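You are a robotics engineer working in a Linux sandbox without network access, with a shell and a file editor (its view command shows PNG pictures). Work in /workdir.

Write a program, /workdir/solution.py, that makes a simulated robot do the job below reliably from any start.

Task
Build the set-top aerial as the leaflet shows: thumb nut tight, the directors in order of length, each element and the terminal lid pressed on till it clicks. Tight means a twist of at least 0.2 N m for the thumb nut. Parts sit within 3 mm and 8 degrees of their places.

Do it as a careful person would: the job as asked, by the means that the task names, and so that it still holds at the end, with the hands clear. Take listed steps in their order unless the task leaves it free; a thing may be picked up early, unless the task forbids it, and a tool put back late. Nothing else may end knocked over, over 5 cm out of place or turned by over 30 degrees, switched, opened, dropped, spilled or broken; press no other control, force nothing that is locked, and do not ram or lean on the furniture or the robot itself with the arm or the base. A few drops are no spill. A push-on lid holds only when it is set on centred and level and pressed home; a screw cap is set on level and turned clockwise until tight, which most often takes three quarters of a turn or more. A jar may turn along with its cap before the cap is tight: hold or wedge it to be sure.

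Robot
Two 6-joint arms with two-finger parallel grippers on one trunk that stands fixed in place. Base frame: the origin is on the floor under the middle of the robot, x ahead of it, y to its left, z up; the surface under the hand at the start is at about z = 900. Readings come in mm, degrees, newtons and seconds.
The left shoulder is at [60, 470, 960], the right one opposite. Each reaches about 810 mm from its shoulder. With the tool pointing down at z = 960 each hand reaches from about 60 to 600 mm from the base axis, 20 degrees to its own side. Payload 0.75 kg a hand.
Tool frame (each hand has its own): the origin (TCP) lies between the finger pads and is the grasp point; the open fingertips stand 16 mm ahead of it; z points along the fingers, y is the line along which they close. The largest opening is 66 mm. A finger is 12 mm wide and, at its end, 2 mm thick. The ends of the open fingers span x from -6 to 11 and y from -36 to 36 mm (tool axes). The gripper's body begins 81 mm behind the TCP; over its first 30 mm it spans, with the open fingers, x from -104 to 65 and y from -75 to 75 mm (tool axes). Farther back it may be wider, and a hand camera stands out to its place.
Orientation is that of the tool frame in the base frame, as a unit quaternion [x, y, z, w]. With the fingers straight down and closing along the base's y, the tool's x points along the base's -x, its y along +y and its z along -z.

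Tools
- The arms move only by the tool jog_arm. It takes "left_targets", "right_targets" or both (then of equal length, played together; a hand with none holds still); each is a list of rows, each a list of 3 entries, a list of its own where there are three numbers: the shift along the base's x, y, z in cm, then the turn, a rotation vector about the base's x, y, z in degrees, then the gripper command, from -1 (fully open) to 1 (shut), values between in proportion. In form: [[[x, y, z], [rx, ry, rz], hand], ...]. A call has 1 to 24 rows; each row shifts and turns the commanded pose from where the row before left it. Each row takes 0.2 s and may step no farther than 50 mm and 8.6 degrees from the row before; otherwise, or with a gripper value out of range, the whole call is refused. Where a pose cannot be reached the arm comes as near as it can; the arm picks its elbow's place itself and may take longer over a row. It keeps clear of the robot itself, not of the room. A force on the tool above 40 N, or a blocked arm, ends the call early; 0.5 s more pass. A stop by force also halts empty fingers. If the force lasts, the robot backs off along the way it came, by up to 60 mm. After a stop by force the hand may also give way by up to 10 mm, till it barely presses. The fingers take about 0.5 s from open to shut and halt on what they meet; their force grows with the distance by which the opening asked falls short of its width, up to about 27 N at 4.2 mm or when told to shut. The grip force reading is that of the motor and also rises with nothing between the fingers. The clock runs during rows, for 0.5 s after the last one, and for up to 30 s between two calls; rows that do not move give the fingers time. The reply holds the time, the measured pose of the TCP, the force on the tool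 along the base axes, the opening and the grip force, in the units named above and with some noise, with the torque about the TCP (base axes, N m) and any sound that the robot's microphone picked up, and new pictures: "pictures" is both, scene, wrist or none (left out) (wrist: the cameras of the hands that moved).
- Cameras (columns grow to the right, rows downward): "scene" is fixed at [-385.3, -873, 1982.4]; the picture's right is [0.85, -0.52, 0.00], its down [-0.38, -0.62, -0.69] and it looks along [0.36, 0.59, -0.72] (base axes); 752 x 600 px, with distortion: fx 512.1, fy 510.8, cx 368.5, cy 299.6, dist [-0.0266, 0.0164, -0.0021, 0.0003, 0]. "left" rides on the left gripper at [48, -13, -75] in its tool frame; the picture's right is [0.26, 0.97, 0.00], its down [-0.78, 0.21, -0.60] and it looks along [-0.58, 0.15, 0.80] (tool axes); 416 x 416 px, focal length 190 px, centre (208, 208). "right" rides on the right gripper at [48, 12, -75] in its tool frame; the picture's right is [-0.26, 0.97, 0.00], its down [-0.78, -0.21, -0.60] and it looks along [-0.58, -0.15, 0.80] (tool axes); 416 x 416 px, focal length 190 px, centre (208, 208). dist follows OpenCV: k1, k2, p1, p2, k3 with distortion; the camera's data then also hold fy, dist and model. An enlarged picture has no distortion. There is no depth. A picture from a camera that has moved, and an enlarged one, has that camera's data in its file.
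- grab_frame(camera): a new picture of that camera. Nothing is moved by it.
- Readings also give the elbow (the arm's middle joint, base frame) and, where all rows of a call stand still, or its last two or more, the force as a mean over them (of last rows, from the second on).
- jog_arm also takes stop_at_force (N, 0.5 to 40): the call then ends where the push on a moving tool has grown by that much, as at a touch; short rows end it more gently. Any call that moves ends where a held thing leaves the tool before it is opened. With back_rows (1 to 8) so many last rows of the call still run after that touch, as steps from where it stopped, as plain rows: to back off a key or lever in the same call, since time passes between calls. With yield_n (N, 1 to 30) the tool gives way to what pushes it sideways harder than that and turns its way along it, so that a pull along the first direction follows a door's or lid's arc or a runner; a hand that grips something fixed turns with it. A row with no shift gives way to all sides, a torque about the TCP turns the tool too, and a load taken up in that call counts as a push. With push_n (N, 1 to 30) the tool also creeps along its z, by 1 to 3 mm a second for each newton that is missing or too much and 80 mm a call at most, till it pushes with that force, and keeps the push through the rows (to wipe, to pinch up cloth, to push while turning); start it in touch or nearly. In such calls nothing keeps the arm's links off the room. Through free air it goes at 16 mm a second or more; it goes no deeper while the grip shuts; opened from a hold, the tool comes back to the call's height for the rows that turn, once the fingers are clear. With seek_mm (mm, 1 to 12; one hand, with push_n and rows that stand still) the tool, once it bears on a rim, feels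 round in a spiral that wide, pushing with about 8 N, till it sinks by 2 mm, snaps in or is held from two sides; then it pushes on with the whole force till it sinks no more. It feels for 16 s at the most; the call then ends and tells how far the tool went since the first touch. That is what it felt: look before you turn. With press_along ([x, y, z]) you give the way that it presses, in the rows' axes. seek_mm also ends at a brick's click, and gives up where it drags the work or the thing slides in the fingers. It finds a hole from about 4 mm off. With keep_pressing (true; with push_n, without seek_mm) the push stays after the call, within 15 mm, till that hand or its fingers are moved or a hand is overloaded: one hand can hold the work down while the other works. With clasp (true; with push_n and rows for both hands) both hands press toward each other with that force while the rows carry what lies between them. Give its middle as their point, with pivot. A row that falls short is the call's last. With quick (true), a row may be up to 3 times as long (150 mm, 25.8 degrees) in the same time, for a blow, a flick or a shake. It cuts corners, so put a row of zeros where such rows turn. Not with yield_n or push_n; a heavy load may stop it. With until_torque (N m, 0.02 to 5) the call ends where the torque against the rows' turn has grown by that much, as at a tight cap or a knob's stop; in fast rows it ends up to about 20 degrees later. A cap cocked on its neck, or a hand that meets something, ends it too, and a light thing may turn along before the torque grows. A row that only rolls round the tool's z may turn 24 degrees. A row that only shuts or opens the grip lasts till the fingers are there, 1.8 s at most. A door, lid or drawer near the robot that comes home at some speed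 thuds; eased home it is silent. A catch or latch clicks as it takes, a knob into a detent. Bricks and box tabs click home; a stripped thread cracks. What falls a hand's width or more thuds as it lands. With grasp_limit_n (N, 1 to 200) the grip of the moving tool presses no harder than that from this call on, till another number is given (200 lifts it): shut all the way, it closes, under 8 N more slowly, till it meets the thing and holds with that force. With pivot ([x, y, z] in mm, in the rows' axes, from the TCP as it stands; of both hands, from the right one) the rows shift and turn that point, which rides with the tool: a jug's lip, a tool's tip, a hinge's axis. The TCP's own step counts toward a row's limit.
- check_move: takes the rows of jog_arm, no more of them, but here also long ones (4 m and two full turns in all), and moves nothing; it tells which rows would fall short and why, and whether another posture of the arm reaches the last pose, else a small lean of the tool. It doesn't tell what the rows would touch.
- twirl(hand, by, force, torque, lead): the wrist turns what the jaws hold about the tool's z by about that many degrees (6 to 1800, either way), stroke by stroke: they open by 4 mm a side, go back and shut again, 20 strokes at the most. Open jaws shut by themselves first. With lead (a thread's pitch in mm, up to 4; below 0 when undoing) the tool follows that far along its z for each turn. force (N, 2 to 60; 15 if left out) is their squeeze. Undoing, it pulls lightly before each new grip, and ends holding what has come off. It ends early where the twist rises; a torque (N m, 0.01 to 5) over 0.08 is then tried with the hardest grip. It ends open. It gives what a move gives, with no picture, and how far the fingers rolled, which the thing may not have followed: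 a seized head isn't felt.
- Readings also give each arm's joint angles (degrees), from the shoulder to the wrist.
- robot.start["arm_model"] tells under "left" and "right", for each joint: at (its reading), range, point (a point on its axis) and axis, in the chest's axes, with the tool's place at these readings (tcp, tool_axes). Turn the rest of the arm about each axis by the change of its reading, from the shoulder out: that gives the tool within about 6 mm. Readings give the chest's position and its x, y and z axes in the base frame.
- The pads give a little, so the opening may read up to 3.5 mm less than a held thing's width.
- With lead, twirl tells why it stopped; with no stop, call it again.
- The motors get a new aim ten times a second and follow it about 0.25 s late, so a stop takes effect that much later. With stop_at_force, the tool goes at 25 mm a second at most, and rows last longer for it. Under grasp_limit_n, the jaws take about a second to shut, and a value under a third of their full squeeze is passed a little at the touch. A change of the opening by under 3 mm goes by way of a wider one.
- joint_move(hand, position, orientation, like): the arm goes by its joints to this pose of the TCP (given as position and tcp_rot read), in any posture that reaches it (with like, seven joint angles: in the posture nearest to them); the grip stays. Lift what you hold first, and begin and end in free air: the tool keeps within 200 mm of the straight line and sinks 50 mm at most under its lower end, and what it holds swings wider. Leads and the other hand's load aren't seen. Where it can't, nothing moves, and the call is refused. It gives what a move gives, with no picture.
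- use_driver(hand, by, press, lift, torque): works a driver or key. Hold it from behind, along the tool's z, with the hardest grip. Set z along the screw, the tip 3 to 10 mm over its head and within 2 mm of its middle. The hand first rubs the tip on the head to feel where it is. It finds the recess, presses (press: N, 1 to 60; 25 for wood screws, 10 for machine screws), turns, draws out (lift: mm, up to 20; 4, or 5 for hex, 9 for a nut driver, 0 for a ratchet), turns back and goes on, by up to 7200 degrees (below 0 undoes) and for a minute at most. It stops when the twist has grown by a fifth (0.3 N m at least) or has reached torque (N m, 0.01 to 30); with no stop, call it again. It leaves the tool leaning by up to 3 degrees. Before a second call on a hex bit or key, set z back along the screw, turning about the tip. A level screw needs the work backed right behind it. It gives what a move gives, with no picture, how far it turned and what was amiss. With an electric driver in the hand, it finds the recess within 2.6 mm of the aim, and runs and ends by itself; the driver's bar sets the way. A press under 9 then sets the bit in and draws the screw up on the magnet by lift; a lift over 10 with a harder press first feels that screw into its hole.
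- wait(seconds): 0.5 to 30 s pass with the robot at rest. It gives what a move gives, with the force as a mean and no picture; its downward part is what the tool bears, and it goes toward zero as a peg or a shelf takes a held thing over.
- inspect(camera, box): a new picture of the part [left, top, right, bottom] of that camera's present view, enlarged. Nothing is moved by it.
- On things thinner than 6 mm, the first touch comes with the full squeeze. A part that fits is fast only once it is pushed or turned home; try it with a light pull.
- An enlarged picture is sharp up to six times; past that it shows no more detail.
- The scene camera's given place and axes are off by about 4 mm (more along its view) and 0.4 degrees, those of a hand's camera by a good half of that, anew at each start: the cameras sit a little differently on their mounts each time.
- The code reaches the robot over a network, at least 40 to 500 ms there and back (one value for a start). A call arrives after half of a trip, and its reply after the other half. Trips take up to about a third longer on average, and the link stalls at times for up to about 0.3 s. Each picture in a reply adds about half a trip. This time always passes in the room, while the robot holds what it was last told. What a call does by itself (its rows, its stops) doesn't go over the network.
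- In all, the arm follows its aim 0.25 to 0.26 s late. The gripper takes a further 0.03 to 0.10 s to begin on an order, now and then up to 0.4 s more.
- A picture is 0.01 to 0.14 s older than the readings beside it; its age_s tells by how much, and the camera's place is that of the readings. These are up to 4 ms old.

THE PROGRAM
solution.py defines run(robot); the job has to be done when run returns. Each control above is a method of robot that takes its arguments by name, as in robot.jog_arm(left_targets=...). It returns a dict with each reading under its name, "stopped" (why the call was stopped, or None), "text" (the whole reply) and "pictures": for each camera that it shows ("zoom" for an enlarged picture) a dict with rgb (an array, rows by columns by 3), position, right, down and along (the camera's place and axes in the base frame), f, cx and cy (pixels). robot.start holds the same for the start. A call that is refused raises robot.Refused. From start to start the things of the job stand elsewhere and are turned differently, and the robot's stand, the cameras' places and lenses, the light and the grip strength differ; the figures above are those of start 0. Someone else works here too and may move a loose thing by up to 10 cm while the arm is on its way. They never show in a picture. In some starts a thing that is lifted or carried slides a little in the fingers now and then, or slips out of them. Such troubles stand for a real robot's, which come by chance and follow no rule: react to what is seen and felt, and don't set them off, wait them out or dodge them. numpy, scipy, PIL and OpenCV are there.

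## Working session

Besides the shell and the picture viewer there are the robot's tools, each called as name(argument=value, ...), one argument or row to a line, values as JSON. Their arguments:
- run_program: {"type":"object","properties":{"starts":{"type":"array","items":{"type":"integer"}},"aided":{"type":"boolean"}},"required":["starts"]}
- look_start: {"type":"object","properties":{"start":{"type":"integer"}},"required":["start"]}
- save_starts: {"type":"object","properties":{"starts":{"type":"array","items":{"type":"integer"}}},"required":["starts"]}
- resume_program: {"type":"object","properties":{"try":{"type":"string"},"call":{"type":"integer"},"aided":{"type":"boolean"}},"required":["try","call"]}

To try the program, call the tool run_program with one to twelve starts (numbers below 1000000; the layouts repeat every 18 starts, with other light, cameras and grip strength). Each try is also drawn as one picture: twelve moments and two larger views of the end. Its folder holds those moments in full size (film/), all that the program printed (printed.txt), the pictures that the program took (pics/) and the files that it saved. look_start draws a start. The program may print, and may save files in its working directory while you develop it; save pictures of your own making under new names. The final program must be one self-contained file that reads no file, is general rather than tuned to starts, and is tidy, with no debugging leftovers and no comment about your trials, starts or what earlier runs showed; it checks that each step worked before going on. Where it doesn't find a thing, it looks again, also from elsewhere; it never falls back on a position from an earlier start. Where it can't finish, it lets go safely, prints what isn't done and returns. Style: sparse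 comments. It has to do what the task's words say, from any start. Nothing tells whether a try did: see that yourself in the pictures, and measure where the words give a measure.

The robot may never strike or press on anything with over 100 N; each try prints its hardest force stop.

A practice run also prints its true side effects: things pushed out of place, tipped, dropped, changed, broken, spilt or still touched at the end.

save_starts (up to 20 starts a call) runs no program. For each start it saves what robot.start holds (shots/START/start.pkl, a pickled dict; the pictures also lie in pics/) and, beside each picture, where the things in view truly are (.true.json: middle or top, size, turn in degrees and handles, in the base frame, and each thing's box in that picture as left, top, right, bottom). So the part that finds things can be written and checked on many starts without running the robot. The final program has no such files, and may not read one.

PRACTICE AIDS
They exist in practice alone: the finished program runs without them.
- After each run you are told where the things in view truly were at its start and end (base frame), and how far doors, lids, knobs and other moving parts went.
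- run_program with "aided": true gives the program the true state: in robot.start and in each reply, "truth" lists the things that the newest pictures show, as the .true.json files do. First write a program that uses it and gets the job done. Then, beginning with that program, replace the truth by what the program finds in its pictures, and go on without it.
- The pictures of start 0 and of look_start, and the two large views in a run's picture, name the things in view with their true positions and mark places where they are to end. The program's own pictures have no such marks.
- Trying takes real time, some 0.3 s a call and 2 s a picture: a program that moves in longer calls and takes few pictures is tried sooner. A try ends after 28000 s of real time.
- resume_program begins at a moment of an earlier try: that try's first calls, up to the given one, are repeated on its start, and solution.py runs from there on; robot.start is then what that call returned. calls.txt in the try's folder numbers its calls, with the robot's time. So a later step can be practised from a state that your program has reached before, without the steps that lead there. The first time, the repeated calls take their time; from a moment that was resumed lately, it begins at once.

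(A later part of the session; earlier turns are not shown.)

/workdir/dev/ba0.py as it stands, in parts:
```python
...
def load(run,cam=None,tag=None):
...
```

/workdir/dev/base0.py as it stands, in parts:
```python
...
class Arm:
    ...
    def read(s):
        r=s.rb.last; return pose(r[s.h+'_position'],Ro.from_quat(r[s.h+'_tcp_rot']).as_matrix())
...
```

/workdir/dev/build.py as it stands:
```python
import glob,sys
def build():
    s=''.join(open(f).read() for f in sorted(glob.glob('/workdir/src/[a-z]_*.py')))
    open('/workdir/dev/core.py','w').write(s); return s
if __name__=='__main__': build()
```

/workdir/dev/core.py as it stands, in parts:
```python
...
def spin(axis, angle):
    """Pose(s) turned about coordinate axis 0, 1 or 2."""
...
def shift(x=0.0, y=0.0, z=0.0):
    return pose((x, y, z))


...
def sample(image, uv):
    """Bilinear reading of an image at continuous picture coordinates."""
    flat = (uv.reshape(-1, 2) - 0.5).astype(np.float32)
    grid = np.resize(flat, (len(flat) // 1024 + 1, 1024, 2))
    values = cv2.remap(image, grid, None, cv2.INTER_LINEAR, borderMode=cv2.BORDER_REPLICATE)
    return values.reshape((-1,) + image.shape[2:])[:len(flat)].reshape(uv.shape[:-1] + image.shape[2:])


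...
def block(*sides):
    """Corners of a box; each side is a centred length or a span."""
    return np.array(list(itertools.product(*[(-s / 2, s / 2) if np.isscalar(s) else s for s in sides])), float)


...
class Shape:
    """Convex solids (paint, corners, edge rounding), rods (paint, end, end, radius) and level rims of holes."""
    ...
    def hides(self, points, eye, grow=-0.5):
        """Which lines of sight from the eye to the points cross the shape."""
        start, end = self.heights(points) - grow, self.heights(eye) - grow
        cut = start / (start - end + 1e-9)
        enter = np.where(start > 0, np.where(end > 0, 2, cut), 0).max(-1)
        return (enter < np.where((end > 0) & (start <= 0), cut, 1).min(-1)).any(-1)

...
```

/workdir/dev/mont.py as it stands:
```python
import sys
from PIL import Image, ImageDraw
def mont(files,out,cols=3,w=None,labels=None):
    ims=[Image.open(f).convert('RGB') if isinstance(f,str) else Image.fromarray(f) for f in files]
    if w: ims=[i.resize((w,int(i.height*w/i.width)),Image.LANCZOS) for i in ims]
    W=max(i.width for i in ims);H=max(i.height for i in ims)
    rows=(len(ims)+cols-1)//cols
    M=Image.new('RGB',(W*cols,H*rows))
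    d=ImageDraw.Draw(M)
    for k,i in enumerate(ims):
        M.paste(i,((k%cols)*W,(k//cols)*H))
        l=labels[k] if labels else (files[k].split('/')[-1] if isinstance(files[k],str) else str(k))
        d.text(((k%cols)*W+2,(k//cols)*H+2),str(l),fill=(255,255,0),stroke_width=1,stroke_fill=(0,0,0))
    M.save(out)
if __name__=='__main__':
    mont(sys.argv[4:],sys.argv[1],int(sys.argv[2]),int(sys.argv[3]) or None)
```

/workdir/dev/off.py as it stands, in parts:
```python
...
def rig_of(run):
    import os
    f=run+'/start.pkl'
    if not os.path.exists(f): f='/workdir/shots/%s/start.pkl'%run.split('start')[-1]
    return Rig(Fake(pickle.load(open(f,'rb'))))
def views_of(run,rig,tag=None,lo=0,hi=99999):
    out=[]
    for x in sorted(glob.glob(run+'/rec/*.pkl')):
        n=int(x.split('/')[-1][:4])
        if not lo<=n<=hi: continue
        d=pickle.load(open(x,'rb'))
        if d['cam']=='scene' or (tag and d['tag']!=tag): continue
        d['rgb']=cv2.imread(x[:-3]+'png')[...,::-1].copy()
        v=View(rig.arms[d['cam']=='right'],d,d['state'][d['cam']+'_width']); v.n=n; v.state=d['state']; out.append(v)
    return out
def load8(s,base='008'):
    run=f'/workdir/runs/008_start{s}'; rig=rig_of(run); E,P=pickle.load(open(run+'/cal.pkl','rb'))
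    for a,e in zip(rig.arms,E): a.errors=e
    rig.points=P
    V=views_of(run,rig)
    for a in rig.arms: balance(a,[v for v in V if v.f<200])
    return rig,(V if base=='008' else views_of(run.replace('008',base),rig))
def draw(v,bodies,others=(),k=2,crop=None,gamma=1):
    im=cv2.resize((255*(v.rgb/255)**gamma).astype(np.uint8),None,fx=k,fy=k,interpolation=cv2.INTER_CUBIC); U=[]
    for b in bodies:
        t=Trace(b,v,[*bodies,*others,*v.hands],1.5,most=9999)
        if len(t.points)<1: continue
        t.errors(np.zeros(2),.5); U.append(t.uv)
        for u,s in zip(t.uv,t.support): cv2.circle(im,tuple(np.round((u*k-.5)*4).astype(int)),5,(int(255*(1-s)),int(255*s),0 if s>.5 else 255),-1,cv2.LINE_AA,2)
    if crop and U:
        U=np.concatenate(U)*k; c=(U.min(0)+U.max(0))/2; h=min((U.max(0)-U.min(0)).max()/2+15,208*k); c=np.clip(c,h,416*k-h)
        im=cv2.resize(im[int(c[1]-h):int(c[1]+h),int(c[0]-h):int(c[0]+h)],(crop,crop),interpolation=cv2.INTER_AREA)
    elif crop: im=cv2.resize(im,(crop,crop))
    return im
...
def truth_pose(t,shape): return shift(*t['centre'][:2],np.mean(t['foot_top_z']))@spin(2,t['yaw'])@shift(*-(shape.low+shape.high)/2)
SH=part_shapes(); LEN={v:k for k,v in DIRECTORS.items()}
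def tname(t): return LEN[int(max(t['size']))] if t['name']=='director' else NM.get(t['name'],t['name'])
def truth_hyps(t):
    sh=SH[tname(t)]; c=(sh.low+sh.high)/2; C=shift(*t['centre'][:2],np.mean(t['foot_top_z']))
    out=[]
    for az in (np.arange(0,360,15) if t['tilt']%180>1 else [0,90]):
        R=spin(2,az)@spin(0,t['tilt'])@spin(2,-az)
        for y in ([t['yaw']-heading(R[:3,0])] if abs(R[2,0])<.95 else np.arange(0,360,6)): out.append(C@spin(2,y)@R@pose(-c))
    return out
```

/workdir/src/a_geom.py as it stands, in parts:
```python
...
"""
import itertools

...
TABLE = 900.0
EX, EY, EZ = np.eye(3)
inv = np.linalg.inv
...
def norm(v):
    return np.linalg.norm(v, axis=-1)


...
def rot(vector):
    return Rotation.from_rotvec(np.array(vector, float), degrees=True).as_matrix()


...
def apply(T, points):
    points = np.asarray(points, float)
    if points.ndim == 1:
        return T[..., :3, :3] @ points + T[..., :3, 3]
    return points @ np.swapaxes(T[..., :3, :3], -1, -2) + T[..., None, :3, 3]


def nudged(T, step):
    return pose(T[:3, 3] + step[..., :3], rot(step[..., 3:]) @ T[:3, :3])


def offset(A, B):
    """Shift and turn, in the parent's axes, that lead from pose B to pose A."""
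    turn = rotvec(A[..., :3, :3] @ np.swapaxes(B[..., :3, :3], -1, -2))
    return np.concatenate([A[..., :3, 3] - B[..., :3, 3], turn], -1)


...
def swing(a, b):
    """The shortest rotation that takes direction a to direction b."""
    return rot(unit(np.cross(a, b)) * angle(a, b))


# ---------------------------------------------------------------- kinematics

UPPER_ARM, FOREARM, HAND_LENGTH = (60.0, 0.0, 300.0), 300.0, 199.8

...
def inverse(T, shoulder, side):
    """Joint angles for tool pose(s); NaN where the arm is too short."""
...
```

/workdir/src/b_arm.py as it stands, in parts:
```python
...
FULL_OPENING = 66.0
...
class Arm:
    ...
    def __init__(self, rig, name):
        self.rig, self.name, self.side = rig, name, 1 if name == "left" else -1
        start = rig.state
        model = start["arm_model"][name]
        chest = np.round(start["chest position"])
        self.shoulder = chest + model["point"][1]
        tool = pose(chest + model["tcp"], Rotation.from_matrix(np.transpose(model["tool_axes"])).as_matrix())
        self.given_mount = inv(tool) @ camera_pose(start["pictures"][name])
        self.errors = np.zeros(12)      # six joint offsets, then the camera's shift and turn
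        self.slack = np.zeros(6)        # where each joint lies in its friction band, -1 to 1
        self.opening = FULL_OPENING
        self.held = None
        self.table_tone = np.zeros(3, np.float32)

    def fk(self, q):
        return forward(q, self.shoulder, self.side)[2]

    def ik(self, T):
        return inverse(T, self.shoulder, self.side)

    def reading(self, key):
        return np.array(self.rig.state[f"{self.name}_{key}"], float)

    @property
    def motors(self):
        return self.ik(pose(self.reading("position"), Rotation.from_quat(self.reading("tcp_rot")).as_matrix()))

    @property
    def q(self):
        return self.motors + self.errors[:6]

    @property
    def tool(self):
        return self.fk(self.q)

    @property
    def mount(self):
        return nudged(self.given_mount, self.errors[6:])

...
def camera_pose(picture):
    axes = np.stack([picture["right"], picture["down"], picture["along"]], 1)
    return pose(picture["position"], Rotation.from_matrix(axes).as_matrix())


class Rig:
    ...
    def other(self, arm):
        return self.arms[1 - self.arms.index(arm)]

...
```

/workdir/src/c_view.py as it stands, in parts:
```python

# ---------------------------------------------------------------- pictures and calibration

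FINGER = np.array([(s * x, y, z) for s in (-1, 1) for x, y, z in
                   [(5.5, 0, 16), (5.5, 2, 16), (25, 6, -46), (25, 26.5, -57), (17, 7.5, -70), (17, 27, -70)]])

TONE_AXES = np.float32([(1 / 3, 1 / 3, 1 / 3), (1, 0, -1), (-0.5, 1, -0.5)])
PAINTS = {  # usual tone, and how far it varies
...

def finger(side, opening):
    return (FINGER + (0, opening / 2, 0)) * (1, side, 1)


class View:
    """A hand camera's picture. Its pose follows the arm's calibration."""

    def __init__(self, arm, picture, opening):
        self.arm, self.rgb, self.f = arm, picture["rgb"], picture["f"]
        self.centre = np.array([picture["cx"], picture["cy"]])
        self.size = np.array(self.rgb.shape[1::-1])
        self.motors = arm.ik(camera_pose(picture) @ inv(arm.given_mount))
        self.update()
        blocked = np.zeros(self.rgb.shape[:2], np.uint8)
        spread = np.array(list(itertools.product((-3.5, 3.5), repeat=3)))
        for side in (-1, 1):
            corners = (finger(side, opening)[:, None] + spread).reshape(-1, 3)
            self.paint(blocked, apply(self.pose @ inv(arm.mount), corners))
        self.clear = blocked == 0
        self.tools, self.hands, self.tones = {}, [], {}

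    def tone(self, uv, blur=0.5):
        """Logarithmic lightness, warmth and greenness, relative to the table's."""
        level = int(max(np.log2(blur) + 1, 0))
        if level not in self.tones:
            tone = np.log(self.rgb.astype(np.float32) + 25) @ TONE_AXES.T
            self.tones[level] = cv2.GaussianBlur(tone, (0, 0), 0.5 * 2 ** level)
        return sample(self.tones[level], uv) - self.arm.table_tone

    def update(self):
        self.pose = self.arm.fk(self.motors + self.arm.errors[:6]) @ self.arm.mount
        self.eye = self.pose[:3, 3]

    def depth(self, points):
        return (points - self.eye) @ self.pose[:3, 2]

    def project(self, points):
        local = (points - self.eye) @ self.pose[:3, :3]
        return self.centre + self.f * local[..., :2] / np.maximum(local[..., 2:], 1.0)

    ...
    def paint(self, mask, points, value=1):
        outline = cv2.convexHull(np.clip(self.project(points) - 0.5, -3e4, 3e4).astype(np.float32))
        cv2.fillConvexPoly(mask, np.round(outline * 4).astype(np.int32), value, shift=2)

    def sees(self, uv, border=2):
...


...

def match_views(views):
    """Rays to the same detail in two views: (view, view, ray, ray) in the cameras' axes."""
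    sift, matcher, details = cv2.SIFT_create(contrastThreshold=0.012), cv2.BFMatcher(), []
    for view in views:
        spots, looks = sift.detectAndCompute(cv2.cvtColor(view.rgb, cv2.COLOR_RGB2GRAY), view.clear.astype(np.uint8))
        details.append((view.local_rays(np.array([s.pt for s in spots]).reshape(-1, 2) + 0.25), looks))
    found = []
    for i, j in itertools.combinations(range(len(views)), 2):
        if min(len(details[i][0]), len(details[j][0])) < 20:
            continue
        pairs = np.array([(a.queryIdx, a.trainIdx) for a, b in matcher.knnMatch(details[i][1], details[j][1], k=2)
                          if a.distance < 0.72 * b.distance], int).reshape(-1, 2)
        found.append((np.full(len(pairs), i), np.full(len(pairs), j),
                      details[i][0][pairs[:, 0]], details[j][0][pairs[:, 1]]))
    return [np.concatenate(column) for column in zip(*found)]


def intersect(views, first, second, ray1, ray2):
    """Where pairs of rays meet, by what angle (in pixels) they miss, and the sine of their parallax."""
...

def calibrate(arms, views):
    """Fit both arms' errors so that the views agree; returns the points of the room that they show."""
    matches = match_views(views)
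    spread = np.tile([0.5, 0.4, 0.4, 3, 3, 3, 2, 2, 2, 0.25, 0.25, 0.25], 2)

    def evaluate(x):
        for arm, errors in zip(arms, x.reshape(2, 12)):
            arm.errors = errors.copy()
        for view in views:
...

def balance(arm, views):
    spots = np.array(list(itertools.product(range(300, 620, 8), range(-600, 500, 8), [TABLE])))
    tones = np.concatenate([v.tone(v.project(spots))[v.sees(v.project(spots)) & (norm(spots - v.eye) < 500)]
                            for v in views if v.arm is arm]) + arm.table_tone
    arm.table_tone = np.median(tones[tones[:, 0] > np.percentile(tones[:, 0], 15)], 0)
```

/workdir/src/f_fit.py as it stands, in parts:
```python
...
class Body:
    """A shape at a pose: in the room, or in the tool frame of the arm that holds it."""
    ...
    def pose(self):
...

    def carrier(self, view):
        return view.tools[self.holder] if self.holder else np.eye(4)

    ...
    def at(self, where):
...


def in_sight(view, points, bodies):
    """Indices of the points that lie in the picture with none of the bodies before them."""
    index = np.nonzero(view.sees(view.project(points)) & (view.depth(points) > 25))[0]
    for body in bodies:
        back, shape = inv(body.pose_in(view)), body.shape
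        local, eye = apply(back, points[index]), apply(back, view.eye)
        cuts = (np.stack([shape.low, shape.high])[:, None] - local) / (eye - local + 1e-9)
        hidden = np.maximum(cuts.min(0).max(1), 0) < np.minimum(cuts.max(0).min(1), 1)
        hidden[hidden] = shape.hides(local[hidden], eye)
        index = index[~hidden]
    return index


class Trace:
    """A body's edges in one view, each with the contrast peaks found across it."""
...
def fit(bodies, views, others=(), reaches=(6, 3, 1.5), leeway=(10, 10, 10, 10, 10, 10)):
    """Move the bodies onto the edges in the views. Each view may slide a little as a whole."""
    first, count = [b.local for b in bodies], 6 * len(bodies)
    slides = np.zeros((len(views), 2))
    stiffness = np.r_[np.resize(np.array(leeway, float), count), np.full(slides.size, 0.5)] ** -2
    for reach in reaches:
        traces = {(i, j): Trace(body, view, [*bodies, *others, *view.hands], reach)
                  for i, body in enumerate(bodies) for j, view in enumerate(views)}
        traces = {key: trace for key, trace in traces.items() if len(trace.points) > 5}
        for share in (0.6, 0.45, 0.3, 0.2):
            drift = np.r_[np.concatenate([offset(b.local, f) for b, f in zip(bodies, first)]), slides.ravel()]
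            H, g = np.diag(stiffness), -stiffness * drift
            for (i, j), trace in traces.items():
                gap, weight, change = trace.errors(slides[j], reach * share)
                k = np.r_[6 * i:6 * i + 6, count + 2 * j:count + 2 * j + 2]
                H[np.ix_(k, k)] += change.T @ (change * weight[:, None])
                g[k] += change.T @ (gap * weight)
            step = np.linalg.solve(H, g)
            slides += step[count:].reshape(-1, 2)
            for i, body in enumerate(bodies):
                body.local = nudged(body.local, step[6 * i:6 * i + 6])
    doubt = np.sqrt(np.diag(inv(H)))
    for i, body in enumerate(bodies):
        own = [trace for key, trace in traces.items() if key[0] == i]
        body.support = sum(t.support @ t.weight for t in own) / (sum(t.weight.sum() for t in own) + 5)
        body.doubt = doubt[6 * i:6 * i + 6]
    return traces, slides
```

View /workdir/tmp/a.png

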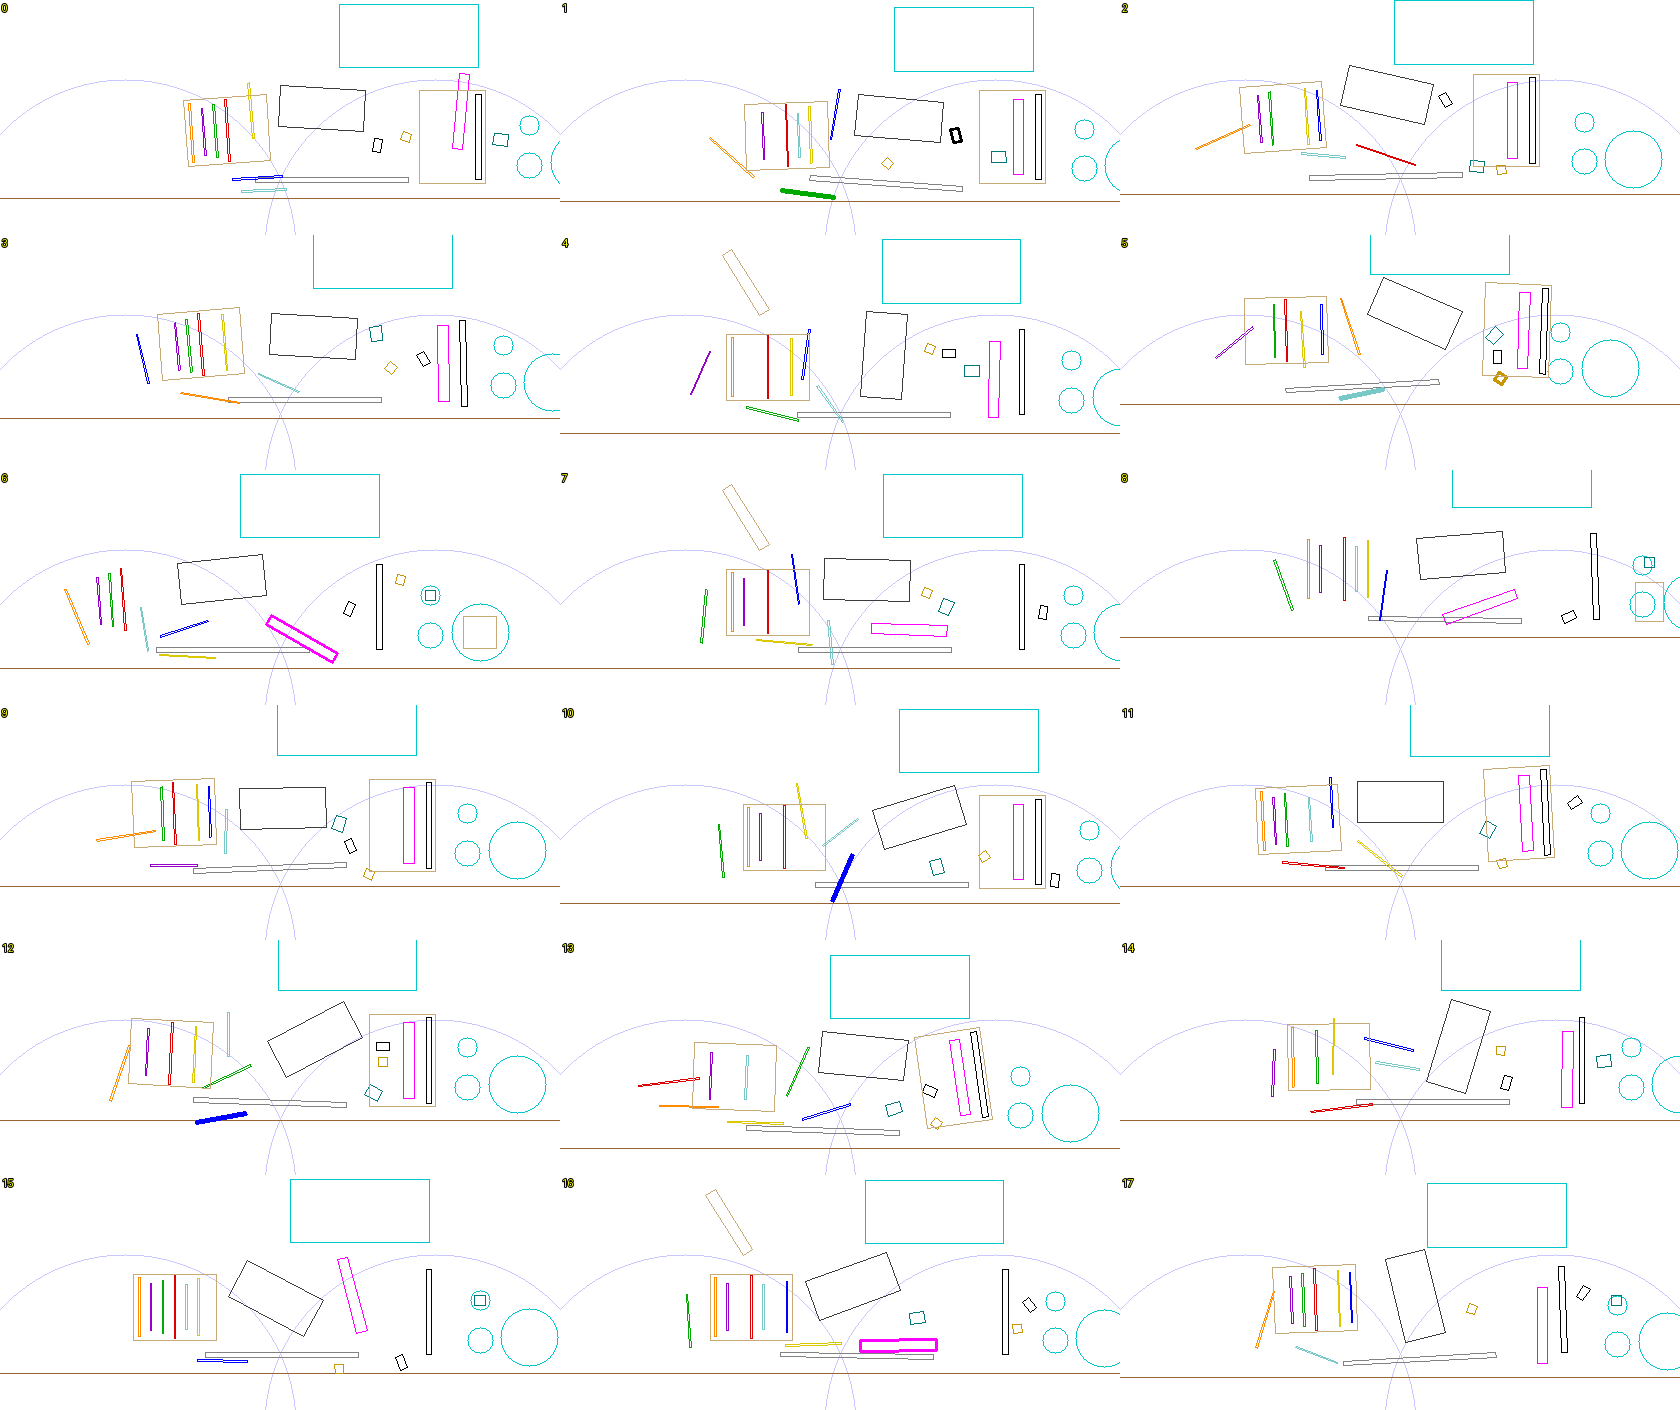

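```bash
cd /workdir; python - <<'E'
s=open('src/b_arm.py').read()
s=s.replace('''        self.shoulder = chest + model["point"][1]
''','''        self.given_shoulder = chest + model["point"][1]
''').replace('''np.zeros(12)      # six joint offsets, then the camera's shift and turn''','''np.zeros(15)      # joint offsets, the camera's shift and turn, the shoulder's shift''')
s=s.replace('''    def fk(self, q):''','''    @property
    def shoulder(self):
        return self.given_shoulder + self.errors[12:]

    def fk(self, q):''')
s=s.replace('''        return self.ik(pose(self.reading("position"), Rotation.from_quat(self.reading("tcp_rot")).as_matrix()))
''','''        read = pose(self.reading("position"), Rotation.from_quat(self.reading("tcp_rot")).as_matrix())
        return inverse(read, self.given_shoulder, self.side)
''').replace("nudged(self.given_mount, self.errors[6:])","pose(self.errors[6:9], rot(self.errors[9:12])) @ self.given_mount")
open('src/b_arm.py','w').write(s)
s=open('src/c_view.py').read()
a=s.index('FINGER = '); b=s.index('TONE_AXES')
s=s[:a]+'''PAD = np.array([(-1.6, 0, 16), (8.6, 0, 16), (-12.8, 3.05, -15), (14.2, 3.05, -15), (0, 6, -15)])
FINGER = np.array([(-1.6, 0, 16), (8.6, 0, 16), (-1.6, 2, 16), (8.6, 2, 16)] + [
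    (s * x, y, z) for s in (-1, 1) for x, y, z in [(21.5, 6.5, -50), (22, 26, -42), (22, 29, -55), (17, 8, -72), (17, 27, -72)]])
'''+s[b:]
s=s.replace('''def finger(side, opening):
    return (FINGER + (0, opening / 2, 0)) * (1, side, 1)
''','''def both_fingers(corners, opening):
    return [(corners + (0, opening / 2, 0)) * (1, side, 1) for side in (-1, 1)]
''')
a=s.index('    def __init__(self, arm, picture, opening)'); b=s.index('    def tone(')
s=s[:a]+'''    def __init__(self, arm, picture):
        self.arm, self.rgb, self.f = arm, picture["rgb"], picture["f"]
        self.centre = np.array([picture["cx"], picture["cy"]])
        self.size = np.array(self.rgb.shape[1::-1])
        self.motors = {a: a.motors for a in arm.rig.arms}
        self.motors[arm] = inverse(camera_pose(picture) @ inv(arm.given_mount), arm.given_shoulder, arm.side)
        self.widths = {a: a.width for a in arm.rig.arms}
        self.tones = {}
        self.update()
        self.mask_fingers(1.0 if arm.errors.any() else 4.0)

    def mask_fingers(self, margin):
        blocked = np.zeros(self.rgb.shape[:2], np.uint8)
        for corners in both_fingers(FINGER, self.widths[self.arm]):
            corners = (corners[:, None] + margin * np.r_[np.eye(3), -np.eye(3)]).reshape(-1, 3)
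            self.paint(blocked, apply(self.tools[self.arm], corners))
        self.clear = blocked == 0

'''+s[b:]
s=s.replace('''        self.pose = self.arm.fk(self.motors + self.arm.errors[:6]) @ self.arm.mount
''','''        self.tools = {arm: arm.fk(motors + arm.errors[:6]) for arm, motors in self.motors.items()}
        self.pose = self.tools[self.arm] @ self.arm.mount
''')
a=s.index('def match_views'); 
rest=s[a:]; s=s[:a].rstrip()+'\n'; s=s.replace('pictures and calibration','pictures')
open('src/c_view.py','w').write(s)
a=rest.index('def calibrate'); b=rest.index('def balance')
new='''class Calibration:
    """Finds both arms' errors from the fingers, from details seen in several views, and from the parts."""

    SPREAD = np.tile([0.5, 0.3, 0.3, 3, 3, 3, 0.2, 0.2, 0.3, 0.2, 0.2, 0.2, 6, 3, 2], 2)

    def __init__(self, arms, views):
        self.arms, self.views = arms, views
        for arm in arms:
            self.locate_camera(arm, [v for v in views if v.arm is arm])
        self.expected = self.errors
        self.matches = match_views(views)
        for tolerance in (12, 8, 5, 3, 2, 1.2, 0.8, 0.5, 0.35, 0.25, 0.25):
            close = np.abs(self.misses(self.errors)) < 5 * max(tolerance, 1)
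            self.matches = [column[close] for column in self.matches]
            self.adopt(self.errors + np.linalg.solve(*self.equations(tolerance)), views)
        for arm in arms:
            balance(arm, views)

    @property
    def errors(self):
        return np.concatenate([arm.errors for arm in self.arms])

    def adopt(self, errors, views):
        for arm, own in zip(self.arms, errors.reshape(2, -1)):
            arm.errors = own.copy()
        for view in views:
            view.update()

    def locate_camera(self, arm, views):
        balance(arm, views)
        shape = Shape([("black", corners, 0) for corners in both_fingers(PAD, FULL_OPENING)], step=1.5)
        shape.edges = [column[shape.edges[0][:, 2] > PAD[:, 2].min()] for column in shape.edges]
        for view in views:
            view.clear[:] = True
        tries = [Body("pads", shape, pose(start), arm) for start in 2.5 * np.r_[np.eye(3), -np.eye(3)]]
        for pads in tries:
            fit([pads], views[::2], reaches=(5, 2.5, 1), leeway=(4, 4, 4, 0.02, 0.02, 0.02))
        arm.errors[6:9] = -max(tries, key=lambda pads: pads.support).local[:3, 3]
        for view in views:
            view.update()
            view.mask_fingers(1.5)

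    def misses(self, errors):
        self.adopt(errors, self.views)
        return intersect(self.views, *self.matches)[1]

    def equations(self, tolerance):
        errors = self.errors
        change = np.stack([self.misses(errors + d) for d in 0.01 * np.eye(len(errors))], 1)
        miss = self.misses(errors)
        change = (change - miss[:, None]) / 0.01
        weight = 1 / (1 + (miss / tolerance) ** 2) ** 2 / (2 * tolerance) ** 2
        return (change.T @ (change * weight[:, None]) + np.diag(self.SPREAD ** -2),
                -change.T @ (weight * miss) - (errors - self.expected) / self.SPREAD ** 2)

    def refine(self, bodies, views, grounded):
        """Adjust errors and bodies together. The grounded body lies flat on the table."""
        n = len(self.SPREAD)
        for reach in (5, 3, 2):
            traces = [(i, Trace(body, view, bodies, reach, 100)) for i, body in enumerate(bodies)
                      for view in sharpest(views, body.middle, 9)]
            errors, poses = self.errors, np.array([v.pose for v in views])
            motion = []
            for d in 0.01 * np.eye(n):
                self.adopt(errors + d, views)
                motion.append(offset(np.array([v.pose for v in views]), poses) / 0.01)
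            self.adopt(errors, views)
            motion = dict(zip(views, np.stack(motion, -1)))
            for share in (0.5, 0.35, 0.25):
                H, g = np.eye(n + 6 * len(bodies)) * 0.05, np.zeros(n + 6 * len(bodies))
                H[:n, :n], g[:n] = self.equations(0.25)
                k = n + 6 * bodies.index(grounded) + np.arange(2, 5)
                H[k, k] += 25
                g[k] += 25 * offset(levelled(grounded.local, TABLE), grounded.local)[2:5]
                for i, trace in traces:
                    if len(trace.points) > 10:
                        gap, weight, change = trace.errors(np.zeros(2), reach * share)
                        weight /= max(1, weight.sum() * 0.15 ** 2)
                        lever = np.radians(np.cross(bodies[i].local[:3, 3] - trace.view.eye, change[:, :3]))
                        change = np.c_[-np.c_[change[:, :3], change[:, 3:6] + lever] @ motion[trace.view], change[:, :6]]
                        k = np.r_[:n, n + 6 * i:n + 6 * i + 6]
                        H[np.ix_(k, k)] += change.T @ (change * weight[:, None])
                        g[k] += change.T @ (gap * weight)
                step = np.linalg.solve(H, g)
                self.adopt(self.errors + step[:n], views)
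                for body, move in zip(bodies, step[n:].reshape(-1, 6)):
                    body.local = nudged(body.local, move)

    def landmarks(self):
        points, miss, parallax = intersect(self.views, *self.matches)
        return points[(np.abs(miss) < 0.4) & (parallax > 0.15)]
'''
open('src/g_calib.py','w').write('\n\n# ---------------------------------------------------------------- calibration\n\n'+rest[:a]+rest[b:].rstrip()+'\n\n\n'+new)
s=open('src/a_geom.py').read()
s=s.replace('''

# ---------------------------------------------------------------- kinematics''','''

def levelled(T, height):
    return pose((*T[:2, 3], height), swing(T[:3, 2], EZ) @ T[:3, :3])


# ---------------------------------------------------------------- kinematics''').replace("import itertools","import functools\nimport itertools")
open('src/a_geom.py','w').write(s)
s=open('src/f_fit.py').read()
s=s.replace('''    def carrier(self''','''    @property
    def middle(self):
        return apply(self.pose, (self.shape.low + self.shape.high) / 2)

    def carrier(self''')
s=s.replace('''def in_sight(view, points, bodies):
    """Indices of the points that lie in the picture with none of the bodies before them."""
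''','''@functools.cache
def hand_shape(opening):
    solids = [*both_fingers(FINGER, opening), block(56, 150, (-110, -81)), block(60, 60, (-230, -81)),
              block((-104, 0), 50, (-150, -90)), block((25, 65), 44, (-105, -72))]
    return Shape([("black", corners, 0) for corners in solids], step=25)


def sharpest(views, point, count):
    showing = [v for v in views if v.depth(point) > 40 and v.sees(v.project(point), 8)]
    return sorted(showing, key=lambda v: norm(point - v.eye) / v.f)[:count]


def in_sight(view, points, bodies):
    """Indices of the points that lie in the picture with no body and no hand before them."""
''').replace('''    for body in bodies:
        back, shape''','''    other = view.arm.rig.other(view.arm)
    for body in [*bodies, Body("hand", hand_shape(round(view.widths[other])), np.eye(4), other)]:
        back, shape''').replace("[*bodies, *others, *view.hands]","[*bodies, *others]")
s=s.replace('''        hidden[hidden] = shape.hides(local[hidden], eye)
        index = index[~hidden]
''','''        if hidden.any():
            hidden[hidden] = shape.hides(local[hidden], eye)
            index = index[~hidden]
''')
open('src/f_fit.py','w').write(s)
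s=open('dev/off.py').read()
s=s.replace("v=View(rig.arms[d['cam']=='right'],d,d['state'][d['cam']+'_width']);","keep=rig.state; rig.state=d['state']; v=View(rig.arms[d['cam']=='right'],d); rig.state=keep;").replace(",*v.hands]","]")
s=s.replace("NM={","NM={'lid':'cap',")
open('dev/off.py','w').write(s)
E
cat > dev/t_cal.py <<'E'
from off import *
def rigid(P,Q):
    p,q=P.mean(0),Q.mean(0); a=np.sum(np.cross(P-p,Q-q)[:,2])/np.sum((P-p)[:,:2]**2); R=rot([0,0,np.degrees(a)]); d=(P-p)@R.T+q*(1,1,0)+p*(0,0,1)-Q
    return f'shift {p-q} turn {np.degrees(a):.2f} rms {np.sqrt((d**2).mean(0))} max {abs(d).max():.1f}'
for s in sys.argv[1:]:
    run=f'runs/008_start{s}'; rig=rig_of(run); V=views_of(run,rig,'cal'); t0=time.time()
    cal=Calibration(rig.arms,V); t1=time.time(); V=V+views_of(run,rig,'close'); B=[]; Q=[]
    for t in rig.state['truth']:
        n=tname(t)
        if n not in SH: continue
        H=[Body(n,SH[n],T) for T in truth_hyps(t)]; c=np.array(t['centre']); W=sharpest(V,c,5)
        for h in H: h.T0=h.local; fit([h],W[:3],reaches=(9,4))
        b=max(H,key=lambda h:h.support); T0=b.T0; rng=np.random.default_rng(0)
        H=[b]+[b.at(nudged(T0,rng.normal(size=6)*(4,3,2,0,0,10*(n=='nut')))) for _ in range(8)]
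        for h in H: fit([h],W)
        B.append(max(H,key=lambda h:h.support)); Q.append(b.at(T0).middle)
    Q=np.array(Q); print(s,'%.1fs'%(t1-t0),rigid(np.array([b.middle for b in B]),Q),np.mean([b.support for b in B]).round(2)); t0=time.time()
    cal.refine(B,V,B[0]); t1=time.time()
    for b in B: fit([b],sharpest(V,b.middle,5))
    print('  %.1fs'%(t1-t0),rigid(np.array([b.middle for b in B]),Q),np.mean([b.support for b in B]).round(2),flush=True)
    pickle.dump(([a.errors for a in rig.arms],cal.landmarks()),open(run+'/cal.pkl','wb')); pickle.dump({b.name:(b.local,b.support) for b in B},open(run+'/gt.pkl','wb'))
E
export OMP_NUM_THREADS=1; time (python dev/t_cal.py 0 1 2 3 4 5 > tmp/c1.txt 2>&1 & python dev/t_cal.py 6 7 8 10 13 16 > tmp/c2.txt 2>&1; wait); cat tmp/c1.txt tmp/c2.txt
```

```text
0 8.7s shift [ 0.58 -1.42 -0.11] turn 0.18 rms [0.57 0.83 0.93] max 1.9 0.43
  5.1s shift [ 0.68 -1.63  0.85] turn 0.19 rms [0.57 1.27 1.26] max 4.1 0.42
1 7.4s shift [-2.39 -1.31 -0.76] turn 0.06 rms [0.79 1.99 2.12] max 4.8 0.48
  3.1s shift [-2.32 -1.55  0.76] turn 0.09 rms [0.81 1.92 2.26] max 6.1 0.47
2 8.2s shift [-1.65 -2.38 -0.4 ] turn 0.25 rms [0.41 1.8  0.84] max 6.1 0.49
  3.5s shift [-1.46 -2.43  1.04] turn 0.22 rms [0.47 2.17 1.23] max 7.6 0.5
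3 7.2s shift [ 3.71 -2.93 -1.76] turn 0.36 rms [0.51 0.79 1.97] max 3.5 0.46
  3.5s shift [ 3.78 -3.45 -0.34] turn 0.32 rms [0.42 1.18 1.06] max 2.8 0.46
4 9.1s shift [-5.07  0.74 -1.54] turn -0.32 rms [0.4  0.91 1.88] max 3.0 0.46
  3.8s shift [-5.01  0.57  0.63] turn -0.30 rms [0.46 1.32 1.1 ] max 4.5 0.46
5 9.0s shift [-3.61  4.25  0.47] turn -0.08 rms [2.84 2.67 2.18] max 7.3 0.34
  3.7s shift [-4.17  4.54 -0.1 ] turn -0.17 rms [3.21 2.84 1.21] max 9.4 0.38
6 9.6s shift [-3.03  2.75  1.12] turn -0.46 rms [0.34 1.54 1.48] max 5.1 0.46
  3.3s shift [-2.9   3.07  1.73] turn -0.40 rms [0.39 1.62 1.86] max 5.7 0.45
7 8.8s shift [1.19 1.06 2.02] turn -0.62 rms [1.34 2.1  3.06] max 4.7 0.46
  3.3s shift [1.42 0.8  0.93] turn -0.51 rms [1.11 2.61 2.09] max 8.9 0.47
8 6.7s shift [ 4.72  3.68 -4.56] turn -0.42 rms [2.34 2.37 5.97] max 12.7 0.42
  3.3s shift [ 4.78  3.96 -1.99] turn -0.65 rms [1.96 1.82 3.77] max 10.0 0.43
10 7.7s shift [-5.01 -0.13 -1.8 ] turn -0.15 rms [0.7  1.3  2.53] max 5.2 0.48
  3.3s shift [-4.91 -0.34  1.37] turn -0.16 rms [0.6  2.05 1.69] max 7.3 0.48
13 8.5s shift [-6.35 -0.15 -0.76] turn 0.01 rms [0.51 0.5  1.1 ] max 2.2 0.48
  3.5s shift [-6.21 -0.    0.84] turn 0.03 rms [0.54 0.55 1.17] max 2.1 0.48
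16 7.9s shift [ 1.02 -4.75  0.74] turn 0.71 rms [0.29 0.68 1.6 ] max 3.1 0.48
  3.2s shift [ 1.07 -4.95  1.42] turn 0.70 rms [0.36 1.   2.  ] max 3.2 0.48
real	2m8.324s
user	3m45.978s
sys	0m1.775s
```

```bash
cd /workdir; cat > dev/t1.py <<'E'
from off import *
s=int(sys.argv[1]); rig,V=load8(s); gt=pickle.load(open(f'/workdir/runs/008_start{s}/gt.pkl','rb')); B={n:Body(n,SH[n],g[0]) for n,g in gt.items()}
print(rig.arms[0].errors,'\n',rig.arms[1].errors); ims=[]; L=[]
for t in rig.state['truth']:
    n=tname(t)
    if n in B:
        b=B[n]; W=sharpest(V,b.middle,5); tr,sl=fit([b],W,reaches=(1.5,)); print(n,b.middle-(*t['centre'][:2],np.mean(t['foot_top_z'])),t['tilt'],round(b.support,2),np.abs(sl).max().round(1),[round(float(norm(v.eye-b.middle)/v.f),1) for v in W])
        if n in sys.argv[2:]: ims+=[draw(v,[b],list(B.values()),crop=400) for v in W[:2]]
mont(ims,'tmp/a.png',4)
E
rm tmp/a.png; python dev/t1.py 10 foot mast nut lid red white dipole boom
```

```text
[-0.08  0.25 -0.04 -0.28  2.98 -1.54 -1.83 -2.45  2.51  0.33 -0.22  0.    3.14 -0.29  3.29] 
 [ 0.3   0.27 -0.11 -0.81  0.55  1.05 -1.3  -3.55 -0.72  0.26  0.07  0.01 -3.36  0.38  3.96]
foot [-3.24  1.17 -0.17] 0 0.57 0.4 [0.6, 0.8, 1.7, 1.8, 1.9]
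mast [-4.67 -0.43  1.99] 0 0.53 0.2 [0.6, 0.7, 1.6, 1.8, 1.8]
boom [-4.23 -8.08  2.21] 0 0.42 0.4 [0.7, 0.7, 1.6, 1.6, 1.6]
nut [-4.69 -0.72  1.32] 0 0.55 0.3 [0.5, 0.7, 0.8, 1.7, 1.8]
reflector [-3.36  0.05 -1.49] 0 0.36 0.2 [0.5, 0.6, 0.6, 0.6, 0.8]
dipole [-4.28  0.02  1.76] 0 0.42 0.3 [0.5, 0.5, 0.6, 0.6, 0.6]
red [-5.96  0.35  1.88] 0 0.45 0.1 [0.5, 0.5, 0.6, 0.6, 0.6]
orange [-6.02  0.41  2.07] 0 0.51 0.2 [0.5, 0.5, 0.5, 0.6, 0.6]
yellow [-5.48  1.14  1.07] 10 0.47 0.1 [0.6, 0.6, 0.6, 0.7, 0.7]
green [-6.09  0.13  1.71] 0 0.46 0.1 [0.5, 0.6, 0.7, 0.7, 1.6]
blue [-4.63  0.06  1.61] 84 0.53 0.2 [0.6, 0.7, 1.4, 1.5, 1.5]
purple [-6.01  0.52  1.81] 0 0.41 0.1 [0.5, 0.5, 0.6, 0.6, 0.6]
white [-5.3   0.22  1.81] 0 0.38 0.2 [0.7, 0.7, 0.8, 1.7, 1.8]
lid [-4.54  0.36  1.72] 0 0.65 0.1 [0.5, 0.7, 0.7, 1.6, 1.6]
```

View /workdir/tmp/a.png

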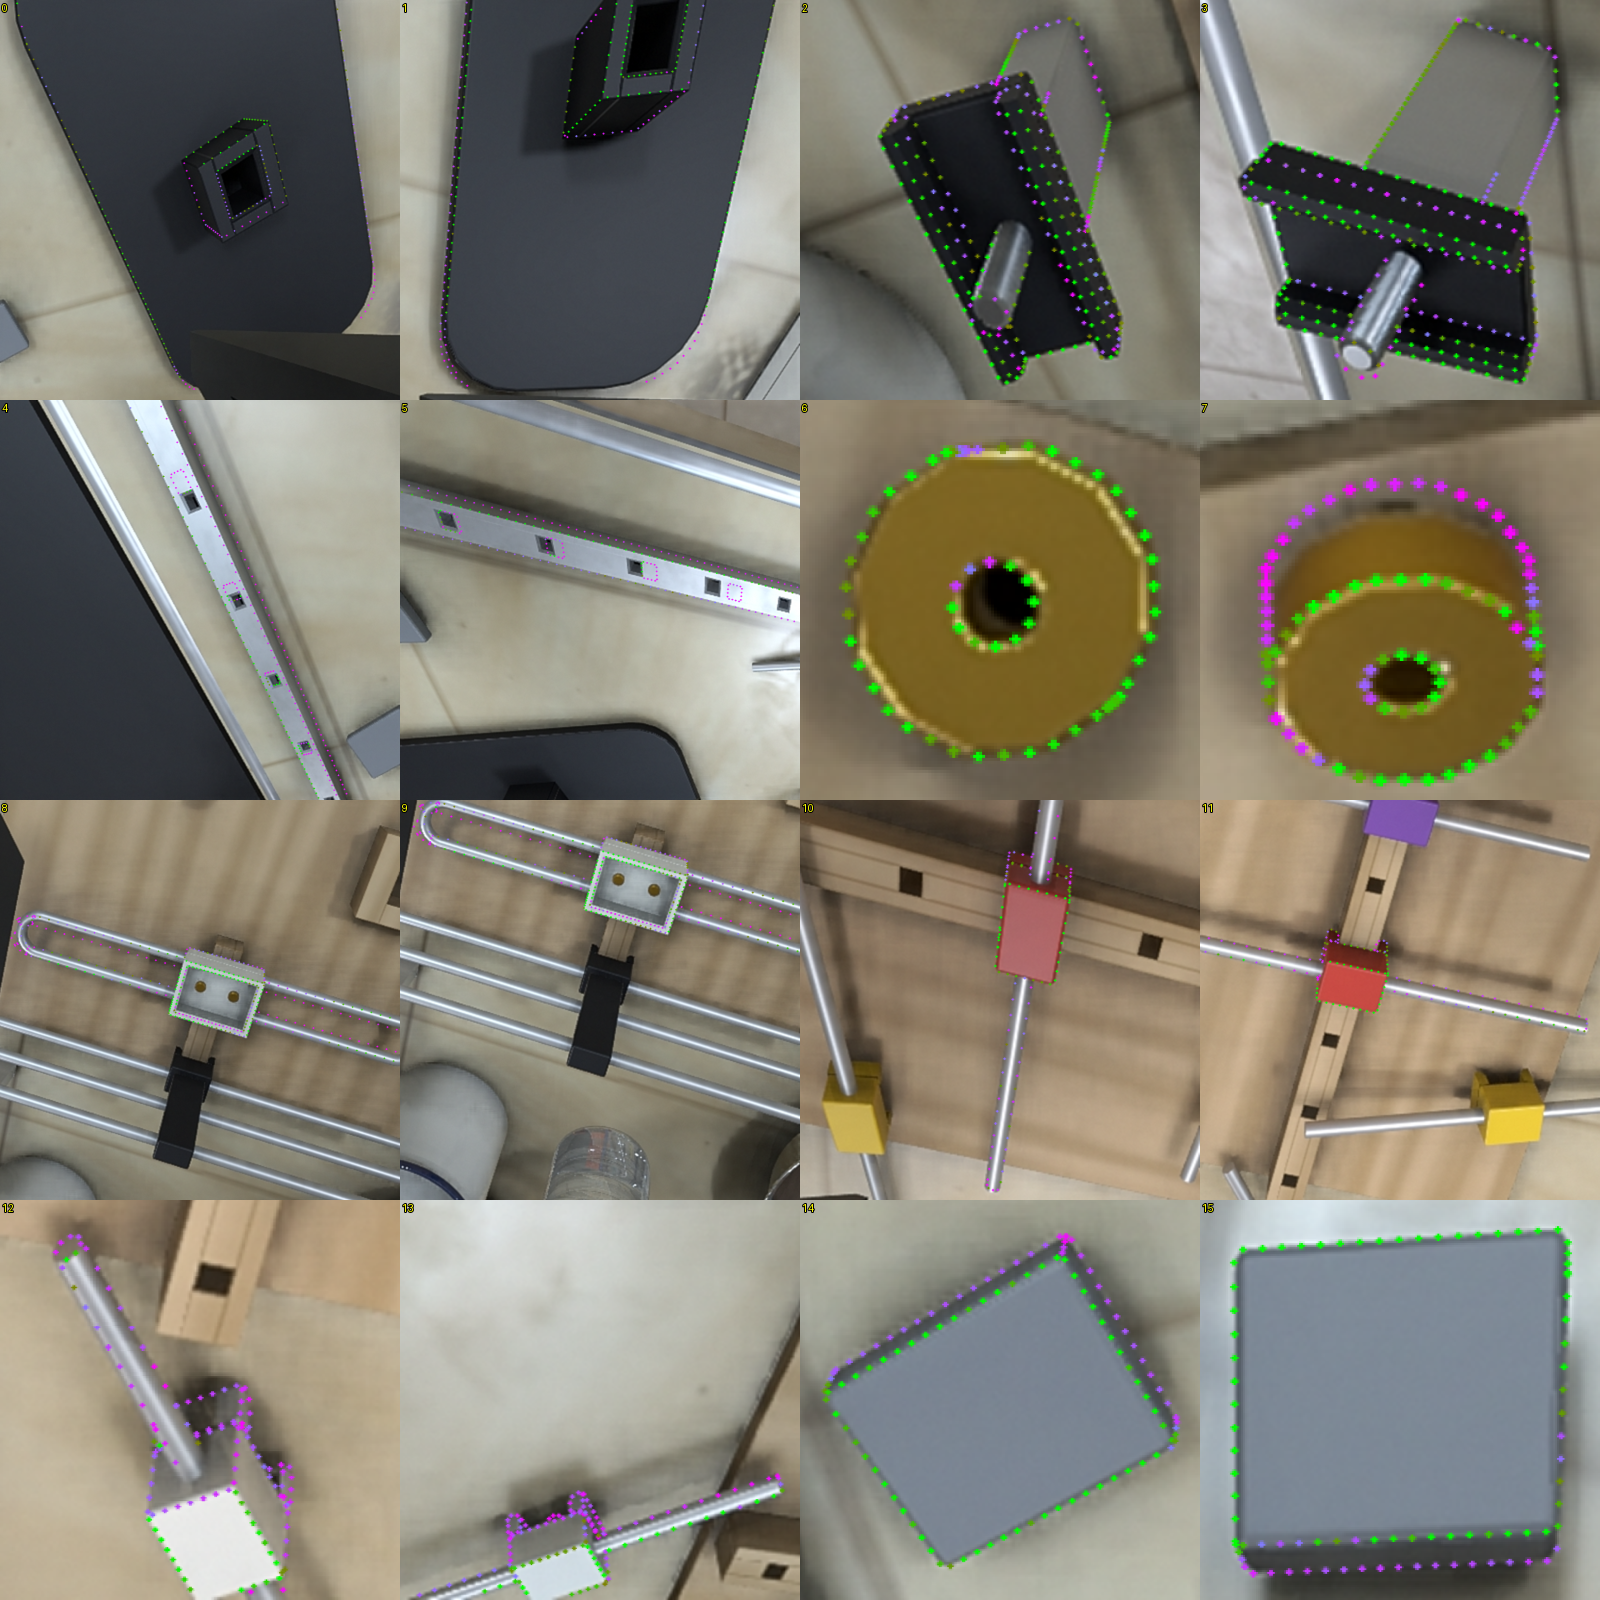

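```bash
cd /workdir; cat >> dev/off.py <<'E'
def aligned(s,base='008'):
    """views + truth poses moved into the calibrated frame"""
    rig,V=load8(s,base); gt=pickle.load(open(f'/workdir/runs/008_start{s}/gt.pkl','rb')); T={tname(t):t for t in rig.state['truth']}
    N=[n for n in gt if n not in('boom','foot','reflector','dipole')]
    P=np.array([Body(n,SH[n],gt[n][0]).middle for n in N]); Q=np.array([(*T[n]['centre'][:2],np.mean(T[n]['foot_top_z'])) for n in N])
    x=least_squares(lambda x:(apply(shift(*x[:3])@spin(2,x[3]),Q)-P).ravel(),np.zeros(4),loss='soft_l1',f_scale=.3).x; G=shift(*x[:3])@spin(2,x[3])
    for v in V: v.pose=inv(G)@v.pose; v.eye=v.pose[:3,3]
    return rig,V,T
def rectify(v,T,xs,ys,z,axes=(0,1,2)):
    G=np.zeros((len(ys),len(xs),3)); G[...,axes[0]]=xs; G[...,axes[1]]=ys[:,None]; G[...,axes[2]]=z; G=apply(T,G.reshape(-1,3)).reshape(G.shape)
    uv=v.project(G); return sample(v.rgb,uv),v.sees(uv)&(v.depth(G)>0)
E
cat > dev/t1.py <<'E'
from off import *
from scipy.signal import find_peaks
rows=[]
for s in (1,2,3,10,13,16):
    rig,V,T=aligned(s); P=truth_pose(T['boom'],SH['boom']); xs=np.arange(-240,240,.3); ys=np.arange(-12,12,.3); A=0;Wt=1e-9
    for v in V:
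        im,ok=rectify(v,P,xs,ys,15); w=ok*(v.f/norm(apply(P,np.c_[xs,0*xs,0*xs])-v.eye))**4; A=A+im*w[...,None]; Wt=Wt+w
    im=(A/Wt[...,None]); rows.append(im.astype(np.uint8)); p=ndimage.gaussian_laplace(im[30:50].mean((0,2)),10); k=find_peaks(p,height=p.max()*.2,distance=60)[0]; print(s,xs[k].round(1))
cv2.imwrite('tmp/a.png',np.concatenate(rows[:4])[...,::-1])
E
rm tmp/a.png; python dev/t1.py
```

```text
1 [-210.6 -148.8  -93.3  -52.5  -10.8   33.    76.5  119.1  166.5  224.7]
2 [-228.  -210.  -147.9  -92.1  -50.7   -8.7   35.1   79.2  122.4  166.5  209.4]
3 [-210.  -147.9  -91.8  -49.5   -7.2   37.5   81.   125.4  169.2  212.1]
10 [-228.6 -209.4 -147.6  -91.8  -50.1   -8.1   35.7   79.8  124.2  168.3  211.2]
13 [-210.3 -148.5  -92.7  -50.7   -8.7   35.4   79.5  124.5  168.6  211.5]
16 [-210.3 -148.5  -92.7  -49.2   -7.2   36.9   80.7  124.8  169.5  212.4]
```

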